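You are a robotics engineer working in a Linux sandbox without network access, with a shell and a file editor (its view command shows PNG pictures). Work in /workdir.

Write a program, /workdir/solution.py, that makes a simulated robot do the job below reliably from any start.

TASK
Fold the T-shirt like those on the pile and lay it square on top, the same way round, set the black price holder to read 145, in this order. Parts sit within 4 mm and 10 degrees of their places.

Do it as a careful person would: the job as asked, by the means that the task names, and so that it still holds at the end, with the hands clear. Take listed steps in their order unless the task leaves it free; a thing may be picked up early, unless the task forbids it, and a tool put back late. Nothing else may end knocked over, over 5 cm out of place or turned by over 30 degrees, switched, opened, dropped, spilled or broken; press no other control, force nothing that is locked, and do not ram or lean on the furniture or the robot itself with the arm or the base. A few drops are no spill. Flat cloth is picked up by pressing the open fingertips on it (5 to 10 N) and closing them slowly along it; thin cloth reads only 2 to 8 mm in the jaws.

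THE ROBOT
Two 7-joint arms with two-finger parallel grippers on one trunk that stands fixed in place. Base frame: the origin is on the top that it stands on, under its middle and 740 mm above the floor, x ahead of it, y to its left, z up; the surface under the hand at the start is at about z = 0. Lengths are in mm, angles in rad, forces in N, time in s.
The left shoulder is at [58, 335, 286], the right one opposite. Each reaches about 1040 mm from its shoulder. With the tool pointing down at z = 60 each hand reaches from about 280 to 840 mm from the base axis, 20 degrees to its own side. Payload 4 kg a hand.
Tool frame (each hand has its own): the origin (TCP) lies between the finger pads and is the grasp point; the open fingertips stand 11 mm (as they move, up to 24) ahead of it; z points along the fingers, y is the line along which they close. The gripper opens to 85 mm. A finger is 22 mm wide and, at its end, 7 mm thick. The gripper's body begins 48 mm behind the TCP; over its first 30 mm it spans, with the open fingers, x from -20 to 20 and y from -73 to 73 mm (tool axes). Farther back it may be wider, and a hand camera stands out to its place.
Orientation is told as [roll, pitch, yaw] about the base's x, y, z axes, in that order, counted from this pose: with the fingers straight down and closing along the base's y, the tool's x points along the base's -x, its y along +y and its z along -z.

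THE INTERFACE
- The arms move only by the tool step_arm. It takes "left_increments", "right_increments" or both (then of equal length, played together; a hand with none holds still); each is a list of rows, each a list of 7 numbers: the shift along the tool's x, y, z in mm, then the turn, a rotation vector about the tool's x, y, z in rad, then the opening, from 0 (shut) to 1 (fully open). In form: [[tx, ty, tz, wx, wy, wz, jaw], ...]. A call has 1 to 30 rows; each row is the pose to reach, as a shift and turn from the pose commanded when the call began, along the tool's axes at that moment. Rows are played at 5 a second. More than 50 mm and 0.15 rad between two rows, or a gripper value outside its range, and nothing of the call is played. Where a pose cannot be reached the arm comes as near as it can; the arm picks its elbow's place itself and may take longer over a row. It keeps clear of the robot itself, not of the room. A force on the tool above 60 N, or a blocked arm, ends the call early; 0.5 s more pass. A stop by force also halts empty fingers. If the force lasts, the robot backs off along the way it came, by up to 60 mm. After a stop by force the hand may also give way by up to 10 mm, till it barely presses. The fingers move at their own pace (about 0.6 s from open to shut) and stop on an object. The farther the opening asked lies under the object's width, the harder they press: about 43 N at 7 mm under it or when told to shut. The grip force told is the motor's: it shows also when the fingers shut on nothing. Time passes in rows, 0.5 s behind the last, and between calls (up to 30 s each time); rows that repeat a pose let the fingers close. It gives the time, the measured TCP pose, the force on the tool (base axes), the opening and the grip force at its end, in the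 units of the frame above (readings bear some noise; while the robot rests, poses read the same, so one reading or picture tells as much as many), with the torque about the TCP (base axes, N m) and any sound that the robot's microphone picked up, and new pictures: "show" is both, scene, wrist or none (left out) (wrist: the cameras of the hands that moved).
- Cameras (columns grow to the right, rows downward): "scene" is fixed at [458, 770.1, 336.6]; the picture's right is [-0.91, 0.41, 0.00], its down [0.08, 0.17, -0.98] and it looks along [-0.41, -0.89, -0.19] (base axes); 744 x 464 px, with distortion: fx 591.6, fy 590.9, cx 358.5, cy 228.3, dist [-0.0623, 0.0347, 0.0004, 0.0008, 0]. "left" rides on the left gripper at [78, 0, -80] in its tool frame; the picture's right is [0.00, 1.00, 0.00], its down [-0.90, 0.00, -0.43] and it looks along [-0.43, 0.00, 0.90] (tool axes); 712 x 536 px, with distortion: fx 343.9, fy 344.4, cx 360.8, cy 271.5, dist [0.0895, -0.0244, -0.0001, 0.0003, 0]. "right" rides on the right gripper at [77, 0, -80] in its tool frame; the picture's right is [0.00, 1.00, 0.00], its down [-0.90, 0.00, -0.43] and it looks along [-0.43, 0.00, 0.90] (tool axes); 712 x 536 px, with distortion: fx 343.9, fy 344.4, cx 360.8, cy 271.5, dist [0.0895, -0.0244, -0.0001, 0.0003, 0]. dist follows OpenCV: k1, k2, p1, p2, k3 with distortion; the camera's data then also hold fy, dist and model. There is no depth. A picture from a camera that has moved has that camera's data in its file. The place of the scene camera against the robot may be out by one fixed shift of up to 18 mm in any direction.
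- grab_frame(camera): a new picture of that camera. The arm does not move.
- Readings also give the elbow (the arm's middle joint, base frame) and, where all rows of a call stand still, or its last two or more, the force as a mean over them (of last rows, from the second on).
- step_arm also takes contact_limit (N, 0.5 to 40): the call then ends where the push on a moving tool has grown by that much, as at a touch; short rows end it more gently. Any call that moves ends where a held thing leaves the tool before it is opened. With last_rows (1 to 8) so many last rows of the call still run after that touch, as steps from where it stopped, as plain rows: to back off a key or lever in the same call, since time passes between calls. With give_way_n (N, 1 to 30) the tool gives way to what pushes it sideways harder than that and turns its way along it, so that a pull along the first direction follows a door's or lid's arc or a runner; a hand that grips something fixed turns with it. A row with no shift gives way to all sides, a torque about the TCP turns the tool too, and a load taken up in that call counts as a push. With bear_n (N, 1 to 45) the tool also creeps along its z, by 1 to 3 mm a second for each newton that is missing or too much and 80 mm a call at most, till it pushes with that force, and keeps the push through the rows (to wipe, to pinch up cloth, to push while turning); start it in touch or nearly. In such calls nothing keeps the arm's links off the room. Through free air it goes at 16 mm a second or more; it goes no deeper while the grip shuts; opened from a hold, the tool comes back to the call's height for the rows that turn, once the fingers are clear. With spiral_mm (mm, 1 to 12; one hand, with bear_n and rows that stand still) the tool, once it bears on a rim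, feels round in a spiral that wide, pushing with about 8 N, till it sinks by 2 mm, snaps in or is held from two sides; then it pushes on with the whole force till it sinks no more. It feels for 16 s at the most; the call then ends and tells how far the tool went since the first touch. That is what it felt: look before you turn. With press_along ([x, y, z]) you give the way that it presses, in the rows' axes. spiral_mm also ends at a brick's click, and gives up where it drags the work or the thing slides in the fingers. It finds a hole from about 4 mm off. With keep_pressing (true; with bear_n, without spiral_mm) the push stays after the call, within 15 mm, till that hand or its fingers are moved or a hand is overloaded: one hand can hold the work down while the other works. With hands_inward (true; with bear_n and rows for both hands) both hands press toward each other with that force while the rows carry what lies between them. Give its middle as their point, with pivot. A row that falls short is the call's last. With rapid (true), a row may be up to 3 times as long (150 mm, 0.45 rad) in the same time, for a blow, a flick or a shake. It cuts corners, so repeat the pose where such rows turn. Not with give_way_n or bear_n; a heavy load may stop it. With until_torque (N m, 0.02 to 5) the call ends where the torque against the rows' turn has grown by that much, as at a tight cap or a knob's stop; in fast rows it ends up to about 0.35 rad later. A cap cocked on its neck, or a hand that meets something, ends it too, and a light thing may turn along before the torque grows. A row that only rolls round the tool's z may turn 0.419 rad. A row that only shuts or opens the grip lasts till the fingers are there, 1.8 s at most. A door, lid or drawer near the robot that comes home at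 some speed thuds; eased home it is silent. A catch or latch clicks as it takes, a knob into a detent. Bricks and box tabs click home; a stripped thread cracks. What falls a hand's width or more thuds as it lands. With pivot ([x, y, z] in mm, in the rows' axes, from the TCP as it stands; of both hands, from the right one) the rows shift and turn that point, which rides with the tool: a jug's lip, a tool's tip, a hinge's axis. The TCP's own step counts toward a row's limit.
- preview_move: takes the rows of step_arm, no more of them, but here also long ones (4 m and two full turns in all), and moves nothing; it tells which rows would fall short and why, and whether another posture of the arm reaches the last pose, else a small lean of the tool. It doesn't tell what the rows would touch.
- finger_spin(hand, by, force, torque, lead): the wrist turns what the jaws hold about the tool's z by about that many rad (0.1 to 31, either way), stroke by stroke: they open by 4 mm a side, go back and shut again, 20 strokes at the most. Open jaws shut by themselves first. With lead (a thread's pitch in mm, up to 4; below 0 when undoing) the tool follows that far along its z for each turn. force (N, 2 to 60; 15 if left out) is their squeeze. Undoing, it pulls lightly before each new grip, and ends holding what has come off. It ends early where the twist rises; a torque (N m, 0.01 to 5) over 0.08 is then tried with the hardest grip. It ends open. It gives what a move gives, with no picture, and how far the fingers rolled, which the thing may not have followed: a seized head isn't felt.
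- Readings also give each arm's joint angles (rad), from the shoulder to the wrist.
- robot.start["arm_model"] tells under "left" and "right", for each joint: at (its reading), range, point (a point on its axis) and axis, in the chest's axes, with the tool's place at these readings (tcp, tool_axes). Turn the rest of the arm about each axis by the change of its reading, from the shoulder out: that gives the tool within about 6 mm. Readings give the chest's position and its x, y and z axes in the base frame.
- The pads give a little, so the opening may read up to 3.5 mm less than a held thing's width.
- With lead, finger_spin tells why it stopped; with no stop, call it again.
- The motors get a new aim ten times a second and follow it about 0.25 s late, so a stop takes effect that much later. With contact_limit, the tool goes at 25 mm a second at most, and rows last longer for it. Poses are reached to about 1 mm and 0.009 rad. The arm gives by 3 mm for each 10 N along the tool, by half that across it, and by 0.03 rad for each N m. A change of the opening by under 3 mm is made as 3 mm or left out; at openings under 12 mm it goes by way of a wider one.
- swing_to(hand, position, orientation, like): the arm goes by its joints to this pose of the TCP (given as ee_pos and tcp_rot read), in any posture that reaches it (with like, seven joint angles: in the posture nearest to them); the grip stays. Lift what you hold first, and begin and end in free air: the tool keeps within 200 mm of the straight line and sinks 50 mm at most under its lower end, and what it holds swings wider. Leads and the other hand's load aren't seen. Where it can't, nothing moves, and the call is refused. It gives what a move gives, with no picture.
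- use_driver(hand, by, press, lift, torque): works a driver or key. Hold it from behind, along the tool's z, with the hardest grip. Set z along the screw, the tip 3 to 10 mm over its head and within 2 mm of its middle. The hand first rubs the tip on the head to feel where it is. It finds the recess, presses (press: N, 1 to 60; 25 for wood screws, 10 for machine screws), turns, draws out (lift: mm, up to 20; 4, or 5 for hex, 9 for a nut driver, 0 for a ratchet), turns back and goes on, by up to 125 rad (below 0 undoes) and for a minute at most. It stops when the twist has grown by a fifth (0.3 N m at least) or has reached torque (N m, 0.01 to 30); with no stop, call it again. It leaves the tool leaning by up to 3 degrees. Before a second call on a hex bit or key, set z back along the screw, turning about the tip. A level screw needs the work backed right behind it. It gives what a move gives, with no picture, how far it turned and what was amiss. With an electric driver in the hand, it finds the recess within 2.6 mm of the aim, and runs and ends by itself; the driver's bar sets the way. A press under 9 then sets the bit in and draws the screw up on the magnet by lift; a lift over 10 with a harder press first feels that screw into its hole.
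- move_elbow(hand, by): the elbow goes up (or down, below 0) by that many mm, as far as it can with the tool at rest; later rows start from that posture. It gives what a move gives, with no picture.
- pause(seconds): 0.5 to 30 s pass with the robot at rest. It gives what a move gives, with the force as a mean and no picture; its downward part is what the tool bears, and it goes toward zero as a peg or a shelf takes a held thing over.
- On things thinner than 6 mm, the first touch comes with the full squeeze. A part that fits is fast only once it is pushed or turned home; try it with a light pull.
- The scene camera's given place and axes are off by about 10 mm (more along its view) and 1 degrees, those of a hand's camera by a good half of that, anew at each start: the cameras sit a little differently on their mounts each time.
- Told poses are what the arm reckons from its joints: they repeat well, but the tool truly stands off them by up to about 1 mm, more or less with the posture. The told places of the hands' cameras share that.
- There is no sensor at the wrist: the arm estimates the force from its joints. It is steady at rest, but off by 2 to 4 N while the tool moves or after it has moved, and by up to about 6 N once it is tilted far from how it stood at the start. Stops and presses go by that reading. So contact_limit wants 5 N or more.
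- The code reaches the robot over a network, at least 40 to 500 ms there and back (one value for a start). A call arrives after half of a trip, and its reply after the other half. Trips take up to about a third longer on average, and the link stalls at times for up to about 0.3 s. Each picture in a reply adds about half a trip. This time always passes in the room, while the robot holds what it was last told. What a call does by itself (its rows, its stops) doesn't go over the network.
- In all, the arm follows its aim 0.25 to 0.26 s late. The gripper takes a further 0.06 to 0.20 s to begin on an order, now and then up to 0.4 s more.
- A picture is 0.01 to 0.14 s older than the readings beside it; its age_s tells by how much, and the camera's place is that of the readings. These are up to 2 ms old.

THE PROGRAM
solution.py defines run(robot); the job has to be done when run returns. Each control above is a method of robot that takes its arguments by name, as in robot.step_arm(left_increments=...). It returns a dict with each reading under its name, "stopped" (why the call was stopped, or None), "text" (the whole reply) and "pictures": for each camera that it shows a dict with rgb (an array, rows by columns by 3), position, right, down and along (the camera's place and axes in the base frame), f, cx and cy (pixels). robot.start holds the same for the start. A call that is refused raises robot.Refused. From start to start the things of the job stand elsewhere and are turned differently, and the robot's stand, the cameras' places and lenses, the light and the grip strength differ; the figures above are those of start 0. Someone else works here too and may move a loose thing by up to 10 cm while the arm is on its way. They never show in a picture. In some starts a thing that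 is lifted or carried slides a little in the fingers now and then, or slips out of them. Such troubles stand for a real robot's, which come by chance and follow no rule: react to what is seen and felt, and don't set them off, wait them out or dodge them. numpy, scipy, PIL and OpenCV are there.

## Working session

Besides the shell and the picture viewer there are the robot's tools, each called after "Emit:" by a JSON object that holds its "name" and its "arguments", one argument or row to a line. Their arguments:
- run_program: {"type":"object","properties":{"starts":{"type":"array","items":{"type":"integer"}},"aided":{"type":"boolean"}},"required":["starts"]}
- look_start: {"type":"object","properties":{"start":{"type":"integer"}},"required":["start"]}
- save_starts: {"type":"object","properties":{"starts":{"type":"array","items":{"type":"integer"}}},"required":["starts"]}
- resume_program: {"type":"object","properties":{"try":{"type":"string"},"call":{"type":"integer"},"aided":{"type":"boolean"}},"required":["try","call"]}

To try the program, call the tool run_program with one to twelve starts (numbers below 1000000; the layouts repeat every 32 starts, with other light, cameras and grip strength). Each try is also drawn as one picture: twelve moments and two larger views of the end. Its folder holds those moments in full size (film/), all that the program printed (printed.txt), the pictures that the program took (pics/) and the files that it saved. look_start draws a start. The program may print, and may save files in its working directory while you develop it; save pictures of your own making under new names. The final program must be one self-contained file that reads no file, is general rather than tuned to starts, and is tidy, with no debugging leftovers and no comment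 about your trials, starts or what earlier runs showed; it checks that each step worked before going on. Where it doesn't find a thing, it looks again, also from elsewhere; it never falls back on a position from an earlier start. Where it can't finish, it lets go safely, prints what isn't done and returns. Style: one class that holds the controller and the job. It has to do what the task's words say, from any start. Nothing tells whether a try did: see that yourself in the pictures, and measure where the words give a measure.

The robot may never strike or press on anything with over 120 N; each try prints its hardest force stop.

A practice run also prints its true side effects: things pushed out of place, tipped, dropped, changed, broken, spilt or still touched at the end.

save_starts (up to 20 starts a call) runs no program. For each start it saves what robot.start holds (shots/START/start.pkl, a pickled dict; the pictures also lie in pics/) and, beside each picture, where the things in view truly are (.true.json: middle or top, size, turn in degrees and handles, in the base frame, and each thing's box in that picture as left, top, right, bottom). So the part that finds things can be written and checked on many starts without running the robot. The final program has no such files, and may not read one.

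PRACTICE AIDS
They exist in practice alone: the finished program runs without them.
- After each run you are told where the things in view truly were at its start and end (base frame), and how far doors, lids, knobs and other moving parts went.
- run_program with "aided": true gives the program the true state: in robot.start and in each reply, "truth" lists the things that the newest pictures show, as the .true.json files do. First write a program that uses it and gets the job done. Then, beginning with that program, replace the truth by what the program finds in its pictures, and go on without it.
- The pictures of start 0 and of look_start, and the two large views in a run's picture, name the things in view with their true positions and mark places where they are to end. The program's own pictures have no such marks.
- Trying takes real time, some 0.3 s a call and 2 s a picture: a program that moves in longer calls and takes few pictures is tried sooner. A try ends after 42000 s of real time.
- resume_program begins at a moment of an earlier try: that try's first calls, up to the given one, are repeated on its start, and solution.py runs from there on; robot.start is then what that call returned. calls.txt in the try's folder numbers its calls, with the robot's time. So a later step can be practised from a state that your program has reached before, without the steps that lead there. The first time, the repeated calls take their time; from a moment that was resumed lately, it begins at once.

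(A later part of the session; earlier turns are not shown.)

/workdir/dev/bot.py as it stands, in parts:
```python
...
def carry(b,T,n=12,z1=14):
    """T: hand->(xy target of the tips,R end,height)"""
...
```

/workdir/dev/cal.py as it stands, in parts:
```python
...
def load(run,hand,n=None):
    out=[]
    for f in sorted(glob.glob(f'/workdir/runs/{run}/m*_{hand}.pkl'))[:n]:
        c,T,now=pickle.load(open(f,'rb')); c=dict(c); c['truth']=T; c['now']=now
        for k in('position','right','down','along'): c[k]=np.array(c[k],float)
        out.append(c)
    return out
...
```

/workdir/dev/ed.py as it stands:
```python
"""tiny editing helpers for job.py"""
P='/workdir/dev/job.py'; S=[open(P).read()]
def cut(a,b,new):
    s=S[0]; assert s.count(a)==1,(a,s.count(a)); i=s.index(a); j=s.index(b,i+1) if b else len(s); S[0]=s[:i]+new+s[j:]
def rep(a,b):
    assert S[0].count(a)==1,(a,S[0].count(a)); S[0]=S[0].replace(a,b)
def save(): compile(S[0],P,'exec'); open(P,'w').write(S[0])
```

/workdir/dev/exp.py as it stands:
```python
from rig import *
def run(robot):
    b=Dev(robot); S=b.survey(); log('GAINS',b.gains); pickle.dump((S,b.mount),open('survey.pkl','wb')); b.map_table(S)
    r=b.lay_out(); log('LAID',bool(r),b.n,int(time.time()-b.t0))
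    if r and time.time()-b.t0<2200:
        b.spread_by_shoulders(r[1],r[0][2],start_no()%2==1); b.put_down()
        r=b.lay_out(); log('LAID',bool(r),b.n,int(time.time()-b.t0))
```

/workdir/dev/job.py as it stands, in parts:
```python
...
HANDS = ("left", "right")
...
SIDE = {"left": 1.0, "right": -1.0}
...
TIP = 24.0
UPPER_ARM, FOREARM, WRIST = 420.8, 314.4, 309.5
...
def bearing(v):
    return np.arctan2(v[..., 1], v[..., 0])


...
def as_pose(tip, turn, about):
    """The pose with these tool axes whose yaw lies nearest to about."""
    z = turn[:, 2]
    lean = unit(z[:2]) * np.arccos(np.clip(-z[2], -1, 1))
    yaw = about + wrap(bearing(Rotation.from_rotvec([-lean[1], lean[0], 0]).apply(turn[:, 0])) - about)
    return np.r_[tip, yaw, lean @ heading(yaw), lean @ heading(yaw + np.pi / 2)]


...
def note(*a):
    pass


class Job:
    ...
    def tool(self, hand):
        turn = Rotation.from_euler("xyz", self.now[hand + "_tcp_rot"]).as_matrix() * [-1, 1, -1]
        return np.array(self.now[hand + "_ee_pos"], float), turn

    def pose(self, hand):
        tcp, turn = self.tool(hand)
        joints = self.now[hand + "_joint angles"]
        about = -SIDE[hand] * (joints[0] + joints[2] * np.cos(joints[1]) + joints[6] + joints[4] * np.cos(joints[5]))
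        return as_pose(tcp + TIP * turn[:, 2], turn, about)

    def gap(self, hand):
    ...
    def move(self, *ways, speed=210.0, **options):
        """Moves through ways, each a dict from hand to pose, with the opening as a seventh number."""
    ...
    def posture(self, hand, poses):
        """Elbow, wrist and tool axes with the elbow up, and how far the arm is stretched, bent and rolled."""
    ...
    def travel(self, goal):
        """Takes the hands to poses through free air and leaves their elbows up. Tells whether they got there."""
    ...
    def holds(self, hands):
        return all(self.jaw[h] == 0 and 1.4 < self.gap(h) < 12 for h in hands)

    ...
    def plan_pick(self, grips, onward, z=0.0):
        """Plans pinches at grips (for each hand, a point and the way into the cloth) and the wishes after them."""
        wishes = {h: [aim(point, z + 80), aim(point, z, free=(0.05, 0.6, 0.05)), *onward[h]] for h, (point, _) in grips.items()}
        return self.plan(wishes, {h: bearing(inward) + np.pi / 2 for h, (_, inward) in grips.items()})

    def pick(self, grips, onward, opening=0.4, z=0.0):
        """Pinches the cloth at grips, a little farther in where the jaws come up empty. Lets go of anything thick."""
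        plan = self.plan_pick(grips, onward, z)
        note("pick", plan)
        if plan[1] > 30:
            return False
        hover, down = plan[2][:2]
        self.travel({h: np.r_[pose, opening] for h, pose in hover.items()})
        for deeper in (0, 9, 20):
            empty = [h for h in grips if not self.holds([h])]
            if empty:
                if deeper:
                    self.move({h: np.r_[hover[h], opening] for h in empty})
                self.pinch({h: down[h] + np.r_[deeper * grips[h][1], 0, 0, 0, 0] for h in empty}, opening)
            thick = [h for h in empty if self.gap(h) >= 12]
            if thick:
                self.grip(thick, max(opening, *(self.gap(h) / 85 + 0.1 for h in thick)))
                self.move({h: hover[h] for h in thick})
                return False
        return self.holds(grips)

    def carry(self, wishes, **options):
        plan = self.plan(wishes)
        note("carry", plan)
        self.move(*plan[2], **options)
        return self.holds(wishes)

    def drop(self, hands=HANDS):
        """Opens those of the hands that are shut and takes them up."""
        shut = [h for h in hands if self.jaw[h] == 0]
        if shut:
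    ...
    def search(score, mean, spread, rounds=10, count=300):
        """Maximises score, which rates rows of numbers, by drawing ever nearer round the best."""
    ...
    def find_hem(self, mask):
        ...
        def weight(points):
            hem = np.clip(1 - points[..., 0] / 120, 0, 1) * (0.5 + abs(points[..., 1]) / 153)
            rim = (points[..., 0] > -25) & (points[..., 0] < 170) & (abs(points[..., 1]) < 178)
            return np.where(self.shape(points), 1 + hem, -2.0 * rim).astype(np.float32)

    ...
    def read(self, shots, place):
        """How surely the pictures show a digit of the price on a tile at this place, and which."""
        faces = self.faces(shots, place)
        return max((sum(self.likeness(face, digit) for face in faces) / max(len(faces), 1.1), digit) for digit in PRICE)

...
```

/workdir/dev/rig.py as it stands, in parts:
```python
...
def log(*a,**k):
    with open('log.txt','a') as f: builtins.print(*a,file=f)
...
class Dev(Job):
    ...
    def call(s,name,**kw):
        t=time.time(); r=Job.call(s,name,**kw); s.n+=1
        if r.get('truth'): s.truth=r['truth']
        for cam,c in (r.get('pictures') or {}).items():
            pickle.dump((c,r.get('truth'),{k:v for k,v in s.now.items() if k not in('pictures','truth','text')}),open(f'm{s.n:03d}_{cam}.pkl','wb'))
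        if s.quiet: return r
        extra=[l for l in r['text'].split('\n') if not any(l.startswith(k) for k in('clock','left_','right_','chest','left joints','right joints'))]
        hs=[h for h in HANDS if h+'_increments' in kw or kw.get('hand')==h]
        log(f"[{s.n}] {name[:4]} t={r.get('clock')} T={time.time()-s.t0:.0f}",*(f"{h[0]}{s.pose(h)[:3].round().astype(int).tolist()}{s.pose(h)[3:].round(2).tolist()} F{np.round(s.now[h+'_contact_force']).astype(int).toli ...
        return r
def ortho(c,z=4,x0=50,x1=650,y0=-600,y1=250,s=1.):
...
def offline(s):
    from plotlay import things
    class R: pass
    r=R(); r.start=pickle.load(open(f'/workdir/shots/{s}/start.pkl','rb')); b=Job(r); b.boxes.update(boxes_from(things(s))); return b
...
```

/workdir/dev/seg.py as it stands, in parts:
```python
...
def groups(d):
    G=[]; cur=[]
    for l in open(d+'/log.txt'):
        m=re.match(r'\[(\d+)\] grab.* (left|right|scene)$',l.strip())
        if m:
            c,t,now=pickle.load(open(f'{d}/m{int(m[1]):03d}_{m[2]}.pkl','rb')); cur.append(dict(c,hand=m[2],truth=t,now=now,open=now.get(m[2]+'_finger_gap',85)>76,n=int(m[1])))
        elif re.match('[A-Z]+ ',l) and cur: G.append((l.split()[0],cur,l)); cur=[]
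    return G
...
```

```bash
cd /workdir/dev; grep -h -A1 "^pick cost" ../runs/05[34]*/log.txt ../runs/048*/log.txt | grep -E "out of reach|blocked" | sed -E 's/F\[[^]]*\]//g' | cut -c1-250; grep -h "^pick cost" ../runs/05[34]*/log.txt ../runs/048*/log.txt | awk '{n++; if($5>30)k++; else if($5>12)m++} END{print n,k,m}'
```

```text
[20] step t=55.3 T=118 l[392,-188,392][1.57,-0.07,-0.05]g85.2 r[534,-184,242][0.9,-0.39,0.03]g56.4  right hand out of reach, approached as far as the arm can: row 23 (row 23: the arm would meet the other arm; short by 7.0 mm and 0.035 rad)
[58] step t=179.5 T=227 l[410,-182,381][1.57,-0.09,-0.0]g85.2 r[536,-181,178][0.97,-0.4,0.05]g54.0  right hand out of reach, approached as far as the arm can: row 24 (row 24: the arm would meet the other arm; short by 26.0 mm and 0.105 rad)
[116] step t=358.7 T=366 l[414,-180,379][1.57,-0.08,0.0]g85.2 r[536,-181,177][1.02,-0.42,0.07]g56.0  right hand out of reach, approached as far as the arm can: row 24 (row 24: the arm would meet the other arm; short by 7.0 mm and 0.035 rad)
[254] step t=749.3 T=687 l[415,-180,377][1.57,-0.08,0.0]g85.2 r[534,-180,176][0.93,-0.4,0.04]g53.2  right hand out of reach, approached as far as the arm can: row 24 (row 24: the arm would meet the other arm; short by 26.0 mm and 0.105 rad)
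[292] step t=850.2 T=770 l[415,-181,378][1.58,-0.08,-0.0]g85.2 r[514,-267,264][-0.86,0.2,-0.22]g58.0  right hand out of reach, approached as far as the arm can: row 12 (row 12: the arm would meet the other arm; short by 40.0 mm and 0.07 rad)
[350] step t=1006.0 T=899 l[415,-181,380][1.58,-0.09,0.0]g85.2 r[537,-173,171][1.04,-0.4,0.07]g55.6  right hand out of reach, approached as far as the arm can: row 25 (row 25: the arm would meet the other arm; short by 24.0 mm and 0.105 rad) | stops 
[388] step t=1119.7 T=1011 l[416,-181,378][1.58,-0.08,-0.0]g85.2 r[540,-178,172][1.05,-0.42,0.08]g53.2  right hand out of reach, approached as far as the arm can: row 25 (row 25: the arm would meet the other arm; short by 25.0 mm and 0.105 rad) | sto
[507] step t=1443.2 T=1338 l[413,-182,377][1.57,-0.09,0.0]g85.2 r[516,-279,219][-1.27,0.2,-0.06]g60.0  right hand out of reach, approached as far as the arm can: row 12 (row 12: the arm would meet the other arm; short by 30.0 mm and 0.035 rad) | stop
[644] step t=1818.0 T=1706 l[413,-182,378][1.57,-0.08,-0.0]g85.2 r[537,-171,176][0.94,-0.4,0.02]g55.2  right hand out of reach, approached as far as the arm can: row 23 (row 23: the arm would meet the other arm; short by 9.0 mm and 0.035 rad) | stops
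[676] step t=1947.8 T=1836 l[412,-182,378][1.57,-0.08,0.0]g85.2 r[425,-269,282][-0.54,0.13,0.05]g68.0  right hand out of reach, approached as far as the arm can: row 11 (row 11: the arm would meet the other arm; short by 10.0 mm and 0.017 rad) | stop
[755] step t=2177.4 T=2013 l[414,-181,379][1.57,-0.09,-0.01]g85.2 r[536,-189,180][1.1,-0.37,0.13]g56.4  right hand out of reach, approached as far as the arm can: row 25 (row 25: the arm would meet the other arm; short by 24.0 mm and 0.105 rad) | sto
[84] step t=234.5 T=2182 l[140,-358,88][-0.31,-0.21,-0.18]g34.0 r[375,-415,80][-2.25,-0.05,0.06]g33.6  left hand out of reach, approached as far as the arm can: row 18 (row 18: the arm would meet the robot's body; short by 11.0 mm and 0.052 rad)
[118] step t=312.1 T=3135 l[386,-193,108][-2.01,-0.06,-0.18]g76.1 r[443,-314,347][-1.56,-0.1,-0.0]g75.1  right hand out of reach, approached as far as the arm can: row 7 (row 7: the arm would meet the other arm; short by 5.0 mm and 0.0 rad) | the lef
555 1 50
```

```bash
cd /workdir/dev; cat > e5.py <<'E'
from ed import *
rep('''        joints = self.now[hand + "_joint angles"]
        about = -SIDE[hand] * (joints[0] + joints[2] * np.cos(joints[1]) + joints[6] + joints[4] * np.cos(joints[5]))
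        return as_pose(tcp + TIP * turn[:, 2], turn, about)
''','''        ahead, roll = bearing(tcp - WRIST * turn[:, 2] - self.shoulder[hand]), -SIDE[hand] * self.now[hand + "_joint angles"][6]
        return as_pose(tcp + TIP * turn[:, 2], turn, ahead + 0.75 * roll)
''')
rep('''        plan = self.plan_pick(grips, onward, z)
        note("pick", plan)
        if plan[1] > 30:
            return False
        hover, down = plan[2][:2]
        self.travel({h: np.r_[pose, opening] for h, pose in hover.items()})
''','''        plan = self.plan_pick(grips, onward, z)
        note("pick", plan)
        hover, down = plan[2][:2]
        if plan[1] > 30 or not self.travel({h: np.r_[pose, opening] for h, pose in hover.items()}):
            return False
''')
rep('''    def carry(self, wishes, **options):
        plan = self.plan(wishes)
        note("carry", plan)
        self.move(*plan[2], **options)
        return self.holds(wishes)
''','''    def carry(self, wishes, **options):
        """Follows the wishes, unless the arms can't. Tells whether it did and the cloth is still held."""
        plan = self.plan(wishes)
        note("carry", plan)
        if plan[1] > 60:
            return False
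        self.move(*plan[2], **options)
        return self.holds(wishes)
''')
rep("rim = (points[..., 0] > -25) & (points[..., 0] < 170) & (abs(points[..., 1]) < 178)","rim = (points[..., 0] > -40) & (points[..., 0] < 170) & (abs(points[..., 1]) < 193)")
rep("-2.0 * rim","-5.5 * rim")
save()
s=open('rig.py').read()
s=s.replace("        if s.quiet: return r\n","""        if s.quiet: return r
        for h in HANDS:
            q=s.now[h+'_joint angles']
            if name!='grab_frame' and (abs(-SIDE[h]*(q[0]+q[2]*np.cos(q[1])+q[6]+q[4]*np.cos(q[5]))-s.pose(h)[3])>1.5 or q[5]<0 or abs(s.posture(h,s.pose(h))[5])>3.1): log('ODD',h,q,s.pose(h),s.now[h+'_elbow'])
""")
open('rig.py','w').write(s)
E
python3 e5.py; sed 's/>7000/>8000/' exp_whole.py > exp.py; cat exp.py | head -9; python3 - <<'E'
from rig import *
import glob
b=offline(1); D=[]
for f in glob.glob('../runs/053_start3[23]*/m*.pkl')[::3]:
    c,t,n=pickle.load(open(f,'rb')); b.now=n
    for h in HANDS:
        q=n[h+'_joint angles']; p=b.pose(h); tcp,T=b.tool(h)
        D.append((-SIDE[h]*(q[0]+q[2]*np.cos(q[1])+q[6]+q[4]*np.cos(q[5]))-p[3], bearing(tcp-WRIST*T[:,2]-b.shoulder[h])-.75*SIDE[h]*q[6]-p[3]))
print(len(D),np.abs(D).max(0))
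E
```

```text
from rig import *
class Late(Exception): pass
class Run(Dev):
    def survey(s,shift=0.):
        S=Dev.survey(s,shift)
        if not os.path.exists('survey.pkl'): pickle.dump((S,s.mount),open('survey.pkl','wb'))
        return S
    def lay_out(s):
        if time.time()-s.t0>6000: raise Late
562 [2.35 0.99]
```

```bash
cd /workdir/dev; sed -i 's/>6000/>8500/' exp.py; grep -n 8500 exp.py; cp job.py job_c13.py; df -h /workdir | tail -1
```

```text
9:        if time.time()-s.t0>8500: raise Late
/dev/vda        252G   17G   66G  20% /
```

Emit:
{"name": "run_program", "arguments": {
  "starts": [384,387,389,393,396,398,401,403,408,412,414,415],
  "aided": true
}}

```text
start 384: the program ran to its end; ended at 1283 s after 424 calls; force stops 0; side effects: none; picture: runs/055_start384/film.png
truly, at the start (base frame, mm): blue t-shirt middle [204.0, -200.0, 35.0], its own corners (two of the hem, then the upper outer ends) [[248.0, -207.0, 1.0], [198.0, -227.0, 2.0], [88.0, -209.0, 1.0], [244.0, -142.0, 1.0]], the middle of its top edge [175.0, -199.0, 56.0], 18% lying open; price holder middle [205.0, 76.0, 18.0], turned 169.0 degrees; number tile middle [63.0, 117.0, 35.0], turned -91.0 degrees; number tile middle [124.0, 157.0, 35.0], turned -91.0 degrees; number tile middle [64.0, 197.0, 35.0], turned -91.0 degrees; facecloth middle [346.0, 330.0, 24.0], its own corners [[325.0, 398.0, 18.0], [381.0, 343.0, 3.0], [414.0, 380.0, 9.0], [230.0, 263.0, 13.0]], 21% lying open; blue narrow plug middle [627.0, 177.0, 12.0], turned -90.0 degrees; first lead board middle [606.0, 130.0, 3.0], turned -90.0 degrees; green narrow plug middle [627.0, 116.0, 12.0], turned -90.0 degrees; orange round plug middle [629.0, 55.0, 12.0], turned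 -90.0 degrees
truly, at the end (base frame, mm): blue t-shirt middle [336.0, -184.0, 35.0], its own corners (two of the hem, then the upper outer ends) [[304.0, -204.0, 2.0], [420.0, -223.0, 11.0], [338.0, -167.0, 56.0], [397.0, -132.0, 3.0]], the middle of its top edge [370.0, -197.0, 51.0], 17% lying open; price holder middle [205.0, 76.0, 18.0], turned 169.0 degrees; number tile middle [63.0, 117.0, 35.0], turned -91.0 degrees; number tile middle [124.0, 157.0, 35.0], turned -91.0 degrees; number tile middle [64.0, 197.0, 35.0], turned -91.0 degrees; facecloth middle [346.0, 330.0, 24.0], its own corners [[325.0, 398.0, 18.0], [381.0, 343.0, 3.0], [414.0, 380.0, 9.0], [230.0, 263.0, 13.0]], 21% lying open; folded t-shirt middle [215.0, -550.0, 58.0], turned -103.0 degrees; folded t-shirt middle [212.0, -549.0, 37.0], turned -103.0 degrees; folded t-shirt middle [218.0, -559.0, 16.0], turned -104.0 degrees; shirt board middle [216.0, -552.0, 3.0], turned -103.0 degrees; yellow lead middle [567.0, -501.0, 9.0]; orange round plug middle [629.0, 55.0, 12.0], turned -90.0 degrees

start 387: the program ran to its end; ended at 812 s after 305 calls; force stops 0; side effects: none; picture: runs/055_start387/film.png
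truly, at the start (base frame, mm): blue t-shirt middle [204.0, -200.0, 35.0], its own corners (two of the hem, then the upper outer ends) [[248.0, -207.0, 1.0], [198.0, -227.0, 2.0], [88.0, -209.0, 1.0], [244.0, -142.0, 1.0]], the middle of its top edge [175.0, -199.0, 56.0], 18% lying open; price holder middle [239.0, 92.0, 17.0], turned 84.0 degrees; number tile middle [88.0, 109.0, 35.0], turned -83.0 degrees; number tile middle [143.0, 155.0, 35.0], turned -83.0 degrees; number tile middle [78.0, 188.0, 35.0], turned -83.0 degrees; facecloth middle [346.0, 330.0, 24.0], its own corners [[325.0, 398.0, 18.0], [381.0, 343.0, 3.0], [414.0, 380.0, 9.0], [230.0, 263.0, 13.0]], 21% lying open; blue narrow plug middle [627.0, 177.0, 12.0], turned -90.0 degrees; first lead board middle [606.0, 130.0, 3.0], turned -90.0 degrees; green narrow plug middle [627.0, 116.0, 12.0], turned -90.0 degrees
truly, at the end (base frame, mm): blue t-shirt middle [130.0, -532.0, 86.0], its own corners (two of the hem, then the upper outer ends) [[201.0, -541.0, 70.0], [161.0, -609.0, 75.0], [111.0, -602.0, 88.0], [142.0, -548.0, 75.0]], the middle of its top edge [241.0, -577.0, 70.0], 27% lying open; price holder middle [239.0, 92.0, 17.0], turned 84.0 degrees; number tile middle [244.0, 138.0, 47.0], turned -96.0 degrees; number tile middle [240.0, 91.0, 45.0], turned -96.0 degrees; number tile middle [234.0, 44.0, 44.0], turned -97.0 degrees; facecloth middle [346.0, 330.0, 24.0], its own corners [[325.0, 398.0, 18.0], [381.0, 343.0, 3.0], [414.0, 380.0, 9.0], [230.0, 263.0, 13.0]], 21% lying open; yellow lead middle [567.0, -501.0, 9.0]; folded t-shirt middle [143.0, -536.0, 58.0], turned -112.0 degrees; red lead middle [567.0, -562.0, 9.0]; folded t-shirt middle [140.0, -535.0, 37.0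], turned -111.0 degrees; white lead middle [567.0, -622.0, 9.0]; second lead board middle [606.0, -565.0, 3.0], turned -90.0 degrees; folded t-shirt middle [144.0, -540.0, 16.0], turned -113.0 degrees; shirt board middle [144.0, -538.0, 3.0], turned -112.0 degrees; brown duster middle [306.0, -747.0, 12.0], its own corners [[270.0, -687.0, 3.0], [261.0, -704.0, 5.0], [242.0, -706.0, 3.0], [258.0, -692.0, 20.0]], 30% lying open

start 389: the program ran to its end; ended at 961 s after 342 calls; force stops 0; side effects: none; picture: runs/055_start389/film.png
truly, at the start (base frame, mm): blue t-shirt middle [322.0, -200.0, 35.0], its own corners (two of the hem, then the upper outer ends) [[366.0, -207.0, 1.0], [316.0, -227.0, 2.0], [206.0, -210.0, 1.0], [362.0, -142.0, 1.0]], the middle of its top edge [292.0, -199.0, 56.0], 18% lying open; price holder middle [336.0, -494.0, 18.0], turned -70.0 degrees; number tile middle [459.0, -491.0, 35.0], turned 94.0 degrees; number tile middle [402.0, -535.0, 35.0], turned 94.0 degrees; number tile middle [465.0, -571.0, 35.0], turned 94.0 degrees; number board middle [387.0, -537.0, 8.0], turned 94.0 degrees; folded t-shirt middle [375.0, 84.0, 58.0], turned 64.0 degrees; folded t-shirt middle [378.0, 82.0, 37.0], turned 65.0 degrees; shirt board middle [374.0, 86.0, 3.0], turned 64.0 degrees; facecloth middle [154.0, -730.0, 24.0], its own corners [[175.0, -798.0, 18.0], [119.0, -743.0, 3.0], [85.0, -780.0, 9.0], [270.0, -663.0, 13.0]], 21% lying open
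truly, at the end (base frame, mm): blue t-shirt middle [330.0, -226.0, 14.0], its own corners (two of the hem, then the upper outer ends) [[268.0, -254.0, 9.0], [285.0, -171.0, 11.0], [316.0, -257.0, 9.0], [293.0, -315.0, 14.0]], the middle of its top edge [209.0, -217.0, 2.0], 27% lying open; price holder middle [336.0, -494.0, 18.0], turned -70.0 degrees; number tile middle [453.0, -491.0, 35.0], turned 94.0 degrees; number tile middle [402.0, -535.0, 35.0], turned 94.0 degrees; number tile middle [465.0, -571.0, 35.0], turned 94.0 degrees; folded t-shirt middle [374.0, 84.0, 58.0], turned 64.0 degrees; number board middle [387.0, -537.0, 8.0], turned 94.0 degrees; folded t-shirt middle [378.0, 82.0, 37.0], turned 65.0 degrees; folded t-shirt middle [374.0, 85.0, 16.0], turned 63.0 degrees; shirt board middle [374.0, 86.0, 3.0], turned 64.0 degrees

start 393: the program ran to its end; ended at 848 s after 298 calls; force stops 0; side effects: none; picture: runs/055_start393/film.png
truly, at the start (base frame, mm): blue t-shirt middle [300.0, -197.0, 32.0], its own corners (two of the hem, then the upper outer ends) [[304.0, -276.0, 1.0], [295.0, -204.0, 1.0], [398.0, -148.0, 1.0], [223.0, -252.0, 1.0]], the middle of its top edge [322.0, -113.0, 5.0], 20% lying open; price holder middle [283.0, -528.0, 17.0], turned -147.0 degrees; number tile middle [463.0, -514.0, 35.0], turned 87.0 degrees; number tile middle [401.0, -551.0, 35.0], turned 87.0 degrees; number tile middle [459.0, -594.0, 35.0], turned 87.0 degrees; number board middle [386.0, -550.0, 8.0], turned 87.0 degrees; folded t-shirt middle [383.0, 67.0, 58.0], turned 108.0 degrees; folded t-shirt middle [387.0, 68.0, 37.0], turned 109.0 degrees; folded t-shirt middle [377.0, 68.0, 16.0], turned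 107.0 degrees; shirt board middle [382.0, 68.0, 3.0], turned 108.0 degrees
truly, at the end (base frame, mm): blue t-shirt middle [398.0, 71.0, 85.0], its own corners (two of the hem, then the upper outer ends) [[350.0, 25.0, 79.0], [333.0, 113.0, 79.0], [328.0, 38.0, 75.0], [417.0, 9.0, 84.0]], the middle of its top edge [289.0, 25.0, 70.0], 29% lying open; price holder middle [283.0, -528.0, 17.0], turned -147.0 degrees; number tile middle [240.0, -553.0, 43.0], turned 33.0 degrees; number tile middle [282.0, -528.0, 45.0], turned 32.0 degrees; number tile middle [322.0, -503.0, 47.0], turned 33.0 degrees; number board middle [387.0, -550.0, 8.0], turned 87.0 degrees

start 396: the program ran to its end; ended at 569 s after 188 calls; force stops 0; side effects: none; picture: runs/055_start396/film.png
truly, at the start (base frame, mm): blue t-shirt middle [296.0, -200.0, 35.0], its own corners (two of the hem, then the upper outer ends) [[252.0, -193.0, 1.0], [302.0, -173.0, 2.0], [411.0, -191.0, 1.0], [256.0, -258.0, 1.0]], the middle of its top edge [325.0, -201.0, 56.0], 18% lying open; price holder middle [282.0, -480.0, 17.0], turned -76.0 degrees; number tile middle [449.0, -521.0, 35.0], turned 93.0 degrees; number tile middle [390.0, -564.0, 35.0], turned 93.0 degrees; number tile middle [452.0, -601.0, 35.0], turned 93.0 degrees; number board middle [375.0, -565.0, 8.0], turned 93.0 degrees; folded t-shirt middle [313.0, 69.0, 58.0], turned 73.0 degrees; folded t-shirt middle [316.0, 67.0, 37.0], turned 74.0 degrees; folded t-shirt middle [311.0, 76.0, 16.0], turned 72.0 degrees; facecloth middle [154.0, -730.0, 24.0], its own corners [[175.0, -798.0, 18.0], [119.0, -743.0, 3.0], [85.0, -780.0, 9.0], [270.0, -663.0, 13.0]], 21% lying open; shirt board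 middle [312.0, 71.0, 3.0], turned 73.0 degrees
truly, at the end (base frame, mm): blue t-shirt middle [340.0, -281.0, 16.0], its own corners (two of the hem, then the upper outer ends) [[274.0, -312.0, 10.0], [285.0, -223.0, 12.0], [312.0, -319.0, 26.0], [250.0, -323.0, 4.0]], the middle of its top edge [257.0, -357.0, 27.0], 30% lying open; price holder middle [283.0, -482.0, 17.0], turned -84.0 degrees; number tile middle [447.0, -531.0, 35.0], turned 90.0 degrees; number tile middle [387.0, -570.0, 35.0], turned 90.0 degrees; number tile middle [447.0, -611.0, 35.0], turned 90.0 degrees; folded t-shirt middle [313.0, 69.0, 58.0], turned 73.0 degrees; folded t-shirt middle [316.0, 67.0, 37.0], turned 74.0 degrees

start 398: the program ran to its end; ended at 1352 s after 429 calls; force stops 0; side effects: none; picture: runs/055_start398/film.png
truly, at the start (base frame, mm): blue t-shirt middle [318.0, -203.0, 32.0], its own corners (two of the hem, then the upper outer ends) [[314.0, -124.0, 1.0], [323.0, -196.0, 1.0], [220.0, -252.0, 1.0], [395.0, -148.0, 1.0]], the middle of its top edge [296.0, -287.0, 5.0], 20% lying open; price holder middle [317.0, -492.0, 18.0], turned 78.0 degrees; number tile middle [465.0, -516.0, 35.0], turned 89.0 degrees; number tile middle [405.0, -556.0, 35.0], turned 89.0 degrees; number tile middle [464.0, -596.0, 35.0], turned 89.0 degrees; folded t-shirt middle [365.0, 71.0, 58.0], turned 107.0 degrees; number board middle [390.0, -556.0, 8.0], turned 89.0 degrees; folded t-shirt middle [369.0, 72.0, 37.0], turned 107.0 degrees; folded t-shirt middle [359.0, 71.0, 16.0], turned 106.0 degrees; shirt board middle [364.0, 72.0, 3.0], turned 107.0 degrees; facecloth middle [154.0, -730.0, 24.0], its own corners [[175.0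, -798.0, 18.0], [119.0, -743.0, 3.0], [85.0, -780.0, 9.0], [270.0, -663.0, 13.0]], 21% lying open
truly, at the end (base frame, mm): blue t-shirt middle [439.0, -244.0, -1.0], its own corners (two of the hem, then the upper outer ends) [[232.0, -419.0, 9.0], [206.0, -106.0, 14.0], [574.0, -103.0, 10.0], [566.0, -429.0, -11.0]], the middle of its top edge [570.0, -222.0, -66.0], 81% lying open; price holder middle [316.0, -492.0, 18.0], turned 78.0 degrees; number tile middle [465.0, -516.0, 35.0], turned 89.0 degrees; number tile middle [399.0, -556.0, 35.0], turned 89.0 degrees; number tile middle [464.0, -596.0, 35.0], turned 89.0 degrees; number board middle [390.0, -556.0, 8.0], turned 89.0 degrees; folded t-shirt middle [365.0, 71.0, 58.0], turned 107.0 degrees; folded t-shirt middle [369.0, 72.0, 37.0], turned 107.0 degrees; folded t-shirt middle [359.0, 71.0, 16.0], turned 106.0 degrees; shirt board middle [364.0, 72.0, 3.0], turned 107.0 degrees

start 401: the program ran to its end; ended at 1060 s after 377 calls; force stops 0; side effects: none; picture: runs/055_start401/film.png
truly, at the start (base frame, mm): blue t-shirt middle [318.0, -203.0, 32.0], its own corners (two of the hem, then the upper outer ends) [[314.0, -124.0, 1.0], [323.0, -196.0, 1.0], [220.0, -252.0, 1.0], [395.0, -148.0, 1.0]], the middle of its top edge [296.0, -287.0, 5.0], 20% lying open; price holder middle [273.0, -574.0, 18.0], turned 40.0 degrees; number tile middle [431.0, -517.0, 35.0], turned 94.0 degrees; number tile middle [373.0, -560.0, 35.0], turned 94.0 degrees; number tile middle [436.0, -597.0, 35.0], turned 94.0 degrees; number board middle [358.0, -561.0, 8.0], turned 94.0 degrees; folded t-shirt middle [329.0, 118.0, 58.0], turned 112.0 degrees; folded t-shirt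 middle [333.0, 119.0, 37.0], turned 112.0 degrees; facecloth middle [154.0, -730.0, 24.0], its own corners [[175.0, -798.0, 18.0], [119.0, -743.0, 3.0], [86.0, -780.0, 9.0], [270.0, -663.0, 13.0]], 21% lying open; folded t-shirt middle [323.0, 121.0, 16.0], turned 111.0 degrees; shirt board middle [327.0, 119.0, 3.0], turned 111.0 degrees
truly, at the end (base frame, mm): blue t-shirt middle [340.0, 115.0, 84.0], its own corners (two of the hem, then the upper outer ends) [[292.0, 44.0, 80.0], [265.0, 159.0, 83.0], [295.0, 80.0, 95.0], [321.0, 106.0, 73.0]], the middle of its top edge [240.0, 61.0, 70.0], 29% lying open; price holder middle [275.0, -573.0, 18.0], turned 41.0 degrees; number tile middle [239.0, -604.0, 44.0], turned 40.0 degrees; number tile middle [272.0, -571.0, 46.0], turned 41.0 degrees; number tile middle [309.0, -540.0, 47.0], turned 41.0 degrees; number board middle [359.0, -561.0, 8.0], turned 94.0 degrees

start 403: the program ran to its end; ended at 799 s after 303 calls; force stops 0; side effects: none; picture: runs/055_start403/film.png
truly, at the start (base frame, mm): blue t-shirt middle [318.0, -203.0, 32.0], its own corners (two of the hem, then the upper outer ends) [[314.0, -124.0, 1.0], [323.0, -196.0, 1.0], [220.0, -252.0, 1.0], [395.0, -148.0, 1.0]], the middle of its top edge [296.0, -287.0, 5.0], 20% lying open; price holder middle [263.0, -605.0, 17.0], turned -160.0 degrees; number tile middle [427.0, -517.0, 35.0], turned 94.0 degrees; number tile middle [370.0, -561.0, 35.0], turned 94.0 degrees; number tile middle [433.0, -597.0, 35.0], turned 94.0 degrees; folded t-shirt middle [394.0, 60.0, 58.0], turned 98.0 degrees; number board middle [355.0, -562.0, 8.0], turned 94.0 degrees; folded t-shirt middle [398.0, 60.0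, 37.0], turned 99.0 degrees; folded t-shirt middle [387.0, 58.0, 16.0], turned 98.0 degrees; shirt board middle [392.0, 62.0, 3.0], turned 98.0 degrees; facecloth middle [154.0, -730.0, 24.0], its own corners [[175.0, -798.0, 18.0], [119.0, -743.0, 3.0], [85.0, -780.0, 9.0], [270.0, -663.0, 13.0]], 21% lying open
truly, at the end (base frame, mm): blue t-shirt middle [405.0, 64.0, 85.0], its own corners (two of the hem, then the upper outer ends) [[355.0, 20.0, 79.0], [338.0, 85.0, 75.0], [382.0, 92.0, 76.0], [418.0, 7.0, 83.0]], the middle of its top edge [293.0, 37.0, 70.0], 28% lying open; price holder middle [263.0, -606.0, 17.0], turned -160.0 degrees; number tile middle [217.0, -621.0, 43.0], turned 20.0 degrees; number tile middle [261.0, -606.0, 45.0], turned 20.0 degrees; number tile middle [306.0, -590.0, 47.0], turned 21.0 degrees; number board middle [356.0, -562.0, 8.0], turned 94.0 degrees; brown duster middle [194.0, 347.0, 12.0], its own corners [[230.0, 286.0, 3.0], [239.0, 303.0, 5.0], [258.0, 306.0, 3.0], [242.0, 292.0, 20.0]], 30% lying open

start 408: the program ran to its end; ended at 630 s after 195 calls; force stops 0; side effects: none; picture: runs/055_start408/film.png
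truly, at the start (base frame, mm): blue t-shirt middle [322.0, -200.0, 35.0], its own corners (two of the hem, then the upper outer ends) [[366.0, -207.0, 1.0], [316.0, -227.0, 2.0], [206.0, -210.0, 1.0], [362.0, -142.0, 1.0]], the middle of its top edge [292.0, -199.0, 56.0], 18% lying open; price holder middle [353.0, -479.0, 18.0], turned -100.0 degrees; number tile middle [452.0, -521.0, 35.0], turned 78.0 degrees; number tile middle [385.0, -548.0, 35.0], turned 78.0 degrees; number tile middle [436.0, -599.0, 35.0], turned 78.0 degrees; number board middle [371.0, -544.0, 8.0], turned 78.0 degrees; folded t-shirt middle [313.0, 90.0, 58.0], turned 85.0 degrees; folded t-shirt middle [317.0, 89.0, 37.0], turned 86.0 degrees; folded t-shirt middle [309.0, 99.0, 16.0], turned 84.0 degrees; facecloth middle [154.0, -730.0, 24.0], its own corners [[175.0, -798.0, 18.0], [119.0, -743.0, 3.0], [85.0, -780.0, 9.0], [270.0, -663.0, 13.0]], 21% lying open; shirt board middle [312.0, 92.0, 3.0], turned 85.0 degrees
truly, at the end (base frame, mm): blue t-shirt middle [460.0, -223.0, -2.0], its own corners (two of the hem, then the upper outer ends) [[249.0, -239.0, 24.0], [264.0, -178.0, 25.0], [568.0, -256.0, 0.0], [584.0, -274.0, -3.0]], the middle of its top edge [567.0, -243.0, -89.0], 44% lying open; price holder middle [353.0, -479.0, 18.0], turned -100.0 degrees; number tile middle [452.0, -521.0, 35.0], turned 78.0 degrees; number tile middle [385.0, -548.0, 35.0], turned 78.0 degrees; number tile middle [436.0, -599.0, 35.0], turned 78.0 degrees; folded t-shirt middle [313.0, 90.0, 58.0], turned 85.0 degrees; folded t-shirt middle [317.0, 89.0, 37.0], turned 86.0 degrees

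start 412: the program ran to its end; ended at 915 s after 355 calls; force stops 0; side effects: none; picture: runs/055_start412/film.png
truly, at the start (base frame, mm): blue t-shirt middle [322.0, -200.0, 35.0], its own corners (two of the hem, then the upper outer ends) [[366.0, -207.0, 1.0], [316.0, -227.0, 2.0], [206.0, -210.0, 1.0], [362.0, -142.0, 1.0]], the middle of its top edge [292.0, -199.0, 56.0], 18% lying open; price holder middle [297.0, -477.0, 18.0], turned 115.0 degrees; number tile middle [455.0, -501.0, 35.0], turned 79.0 degrees; number tile middle [388.0, -529.0, 35.0], turned 79.0 degrees; number tile middle [440.0, -580.0, 35.0], turned 79.0 degrees; number board middle [374.0, -527.0, 8.0], turned 79.0 degrees; folded t-shirt middle [350.0, 106.0, 58.0], turned 102.0 degrees; folded t-shirt middle [354.0, 106.0, 37.0], turned 103.0 degrees; folded t-shirt middle [343.0, 103.0, 16.0], turned 101.0 degrees; shirt board middle [349.0, 107.0, 3.0], turned 102.0 degrees
truly, at the end (base frame, mm): blue t-shirt middle [362.0, 110.0, 84.0], its own corners (two of the hem, then the upper outer ends) [[322.0, 42.0, 71.0], [295.0, 155.0, 75.0], [313.0, 74.0, 75.0], [372.0, 51.0, 86.0]], the middle of its top edge [247.0, 81.0, 70.0], 30% lying open; price holder middle [297.0, -477.0, 18.0], turned 114.0 degrees; number tile middle [315.0, -519.0, 47.0], turned 114.0 degrees; number tile middle [294.0, -478.0, 46.0], turned 114.0 degrees; number tile middle [276.0, -432.0, 45.0], turned 114.0 degrees; number board middle [373.0, -526.0, 8.0], turned 79.0 degrees; brown duster middle [194.0, 347.0, 12.0], its own corners [[230.0, 286.0, 3.0], [239.0, 303.0, 5.0], [258.0, 306.0, 3.0], [242.0, 292.0, 20.0]], 30% lying open

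start 414: the program ran to its end; ended at 678 s after 229 calls; force stops 0; side effects: none; picture: runs/055_start414/film.png
truly, at the start (base frame, mm): blue t-shirt middle [318.0, -203.0, 32.0], its own corners (two of the hem, then the upper outer ends) [[314.0, -124.0, 1.0], [323.0, -196.0, 1.0], [220.0, -252.0, 1.0], [395.0, -148.0, 1.0]], the middle of its top edge [296.0, -287.0, 5.0], 20% lying open; price holder middle [281.0, -539.0, 19.0], turned 74.0 degrees; number tile middle [447.0, -498.0, 35.0], turned 90.0 degrees; number tile middle [387.0, -537.0, 35.0], turned 90.0 degrees; number tile middle [447.0, -578.0, 35.0], turned 90.0 degrees; number board middle [372.0, -537.0, 8.0], turned 90.0 degrees; folded t-shirt middle [316.0, 106.0, 58.0], turned 95.0 degrees; folded t-shirt middle [319.0, 106.0, 37.0], turned 96.0 degrees; folded t-shirt middle [309.0, 106.0, 16.0], turned 94.0 degrees; shirt board middle [314.0, 107.0, 3.0], turned 95.0 degrees; facecloth middle [154.0, -730.0, 24.0], its own corners [[175.0, -798.0, 18.0], [119.0, -743.0, 3.0], [85.0, -780.0, 9.0], [270.0, -663.0, 13.0]], 21% lying open
truly, at the end (base frame, mm): blue t-shirt middle [318.0, -229.0, 28.0], its own corners (two of the hem, then the upper outer ends) [[299.0, -242.0, 8.0], [292.0, -202.0, 28.0], [301.0, -229.0, 23.0], [312.0, -256.0, 48.0]], the middle of its top edge [296.0, -235.0, 1.0], 20% lying open; price holder middle [281.0, -539.0, 19.0], turned 74.0 degrees; number tile middle [447.0, -498.0, 35.0], turned 90.0 degrees; number tile middle [387.0, -537.0, 35.0], turned 90.0 degrees; number tile middle [447.0, -578.0, 35.0], turned 90.0 degrees; folded t-shirt middle [315.0, 106.0, 58.0], turned 95.0 degrees; folded t-shirt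 middle [319.0, 106.0, 37.0], turned 96.0 degrees; number board middle [372.0, -537.0, 8.0], turned 90.0 degrees; folded t-shirt middle [308.0, 106.0, 16.0], turned 94.0 degrees; shirt board middle [314.0, 107.0, 3.0], turned 95.0 degrees; brown duster middle [194.0, 347.0, 12.0], its own corners [[230.0, 286.0, 3.0], [239.0, 303.0, 5.0], [258.0, 306.0, 3.0], [242.0, 292.0, 20.0]], 30% lying open

start 415: the program ran to its end; ended at 1131 s after 375 calls; force stops 0; side effects: none; picture: runs/055_start415/film.png
truly, at the start (base frame, mm): blue t-shirt middle [322.0, -200.0, 35.0], its own corners (two of the hem, then the upper outer ends) [[366.0, -207.0, 1.0], [316.0, -227.0, 2.0], [206.0, -209.0, 1.0], [362.0, -142.0, 1.0]], the middle of its top edge [292.0, -199.0, 56.0], 18% lying open; price holder middle [345.0, -512.0, 19.0], turned 71.0 degrees; number tile middle [452.0, -521.0, 35.0], turned 75.0 degrees; number tile middle [384.0, -544.0, 35.0], turned 75.0 degrees; number tile middle [431.0, -598.0, 35.0], turned 75.0 degrees; number board middle [369.0, -540.0, 8.0], turned 75.0 degrees; folded t-shirt middle [355.0, 133.0, 58.0], turned 76.0 degrees; folded t-shirt middle [359.0, 131.0, 37.0], turned 76.0 degrees; folded t-shirt middle [353.0, 141.0, 16.0], turned 75.0 degrees; shirt board middle [354.0, 135.0, 3.0], turned 75.0 degrees; facecloth middle [154.0, -730.0, 24.0], its own corners [[175.0, -798.0, 18.0], [119.0, -743.0, 3.0], [86.0, -780.0, 9.0], [270.0, -663.0, 13.0]], 21% lying open
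truly, at the end (base frame, mm): blue t-shirt middle [366.0, 128.0, 85.0], its own corners (two of the hem, then the upper outer ends) [[305.0, 99.0, 75.0], [334.0, 204.0, 77.0], [294.0, 135.0, 77.0], [329.0, 90.0, 90.0]], the middle of its top edge [248.0, 153.0, 70.0], 29% lying open; price holder middle [345.0, -513.0, 19.0], turned 71.0 degrees; number tile middle [330.0, -559.0, 47.0], turned 71.0 degrees; number tile middle [345.0, -513.0, 47.0], turned 71.0 degrees; number tile middle [360.0, -468.0, 47.0], turned 71.0 degrees; number board middle [370.0, -540.0, 8.0], turned 75.0 degrees; brown duster middle [194.0, 347.0, 12.0], its own corners [[230.0, 287.0, 3.0], [239.0, 304.0, 5.0], [258.0, 306.0, 3.0], [242.0, 292.0, 20.0]], 30% lying open
```

```bash
cd /workdir/dev; cat > t59.py <<'E'
import sys,re,glob
num=lambda l:[float(x) for x in re.findall(r'-?\d+\.?\d*(?:e-?\d+)?',re.sub(r'float\d\d','',l))]
N='x y len wid stick fill low high cx cy clear'.split()
for d in sorted(glob.glob(f'../runs/{sys.argv[1]}_start*')):
    out=[];T=t=0
    for l in open(d+'/log.txt'):
        m=re.search(r't=([\d.]+) T=(\d+)',l)
        if m: t,T=m.groups()
        if l.startswith('FLAT'): v=num(l); out.append(f'b{v[-1]:.2f}'[:1]+f'{100*v[-1]:.0f}')
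        elif l.startswith('DO'): out.append(l.split()[1][:2] if 'grips' not in l else '.')
        elif l.startswith('STRIP'): v=num(l); out.append(f'L{2*v[3]:.0f}x{2*v[4]:.0f}e{v[5]:.0f}')
        elif l.startswith('PACKET'): v=num(l); out.append(f'T{2*v[3]:.0f}x{2*v[4]:.0f}f{v[5]:.2f}e{v[6]:.0f}')
        elif l.startswith('MISFIT'): v=num(l); out.append('M('+','.join(f'{n}{x:.0f}' for n,x in zip(N,v) if x>-3)+')')
        elif l.startswith('CYCLE'): out.append(f'|{float(t):.0f}/{T}|')
        elif l.startswith(('LATE','ODD','PRICE','Not')): out.append(l.split()[0])
        elif 'blocked' in l or 'leant' in l or 'out of reach' in l: out.append('!')
    print(d[-3:],*out,T)
E
python3 t59.py 055
```

```text
384 ODD ODD ODD ap ap b86 sh b93 he qu ODD b99 . ODD ! . L415x172e14 . T226x177f0.98e13 |479/7440| ODD ODD ODD ODD ODD ODD M(stick-2,cy5) ODD ODD ODD ODD ODD ODD ODD ODD ODD ODD ap b76 he ODD ! ODD ODD ODD ODD ODD qu ODD sh b94 he b93 sh b102 . . L426x160e13 . T204x168f0.93e16 |1163/13676| ODD ODD ODD ODD ODD ODD M(x-0,fill-3,cy8) ODD ODD ODD ODD ODD ODD ODD ODD LATE 14205
387 ap b91 he ODD ODD b93 sh b100 . . ODD L420x167e9 . ODD T224x173f0.96e8 |408/6514| ODD ! ! ! M(high-2) ODD PRICE 7660
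389 ap b83 he ODD b88 sh b83 he b100 . . L421x167e11 . T230x170f0.96e11 |407/6572| ODD ODD ODD ODD ODD ODD ODD ODD ODD ODD ODD ODD ODD ODD ODD ODD ODD ODD M(high0) ap ODD b90 sh b80 he b99 . ODD ODD . ODD ODD ODD L418x166e10 . T223x174f0.94e7 |909/12083| ODD ODD ! ODD ! ODD ODD ODD ! ODD ODD ODD ! ODD ODD ODD LATE 12132
393 ODD ODD ODD ODD ap b92 he b83 sh b83 he b100 . . L419x166e15 . T230x169f0.97e11 |467/7527| M() ODD ODD PRICE 8484
396 ODD ODD ODD ODD ap b81 he sh ap ODD ODD ODD b85 he b91 sh b83 he b100 . . L419x171e7 . T214x222f0.83e25 |569/8758| LATE 8758
398 ap ap ODD b81 he b87 sh b83 he b100 . . L423x151e11 |473/7322| ODD ap ap ap b79 sh b87 he ODD ap ODD ap ap b90 he ODD b93 sh |1352/16929| LATE 16929
401 ap ap ODD b86 he qu b100 sh b78 he ODD ODD ODD b81 he b96 sh b86 he b102 . . L421x177e11 . ODD ODD ODD ODD ODD T217x179f0.95e9 |652/10051| ODD ODD M() ODD ODD PRICE 11040
403 ap b88 he b94 sh b82 he b100 . . L417x166e13 . T227x171f0.97e15 |420/7094| ODD M() ODD ODD ODD PRICE 8034
408 ap ODD b82 he ! ODD ap b87 sh ODD ODD b83 he ODD ODD b99 . . L419x175e11 . L339x177e19 |629/10613| LATE 10613
412 ODD ODD ODD ODD ap b77 he ! ODD ODD ODD ODD ODD qu ODD ODD ODD sh b86 he b92 sh b84 he ODD b102 . . L417x175e11 . T228x177f0.97e7 |554/8871| M() ODD ODD ODD ODD PRICE 9735
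414 ap ap b87 he qu b99 sh b87 he qu ODD b99 . ODD . L417x168e9 . T225x177f0.97e14 |557/8161| M(cy1) LATE 9357
415 ap ODD ap ap b93 he b100 he b99 sh b82 he b100 . ODD . L422x174e13 . T229x176f0.97e9 |718/11031| M() ODD PRICE 11836
```

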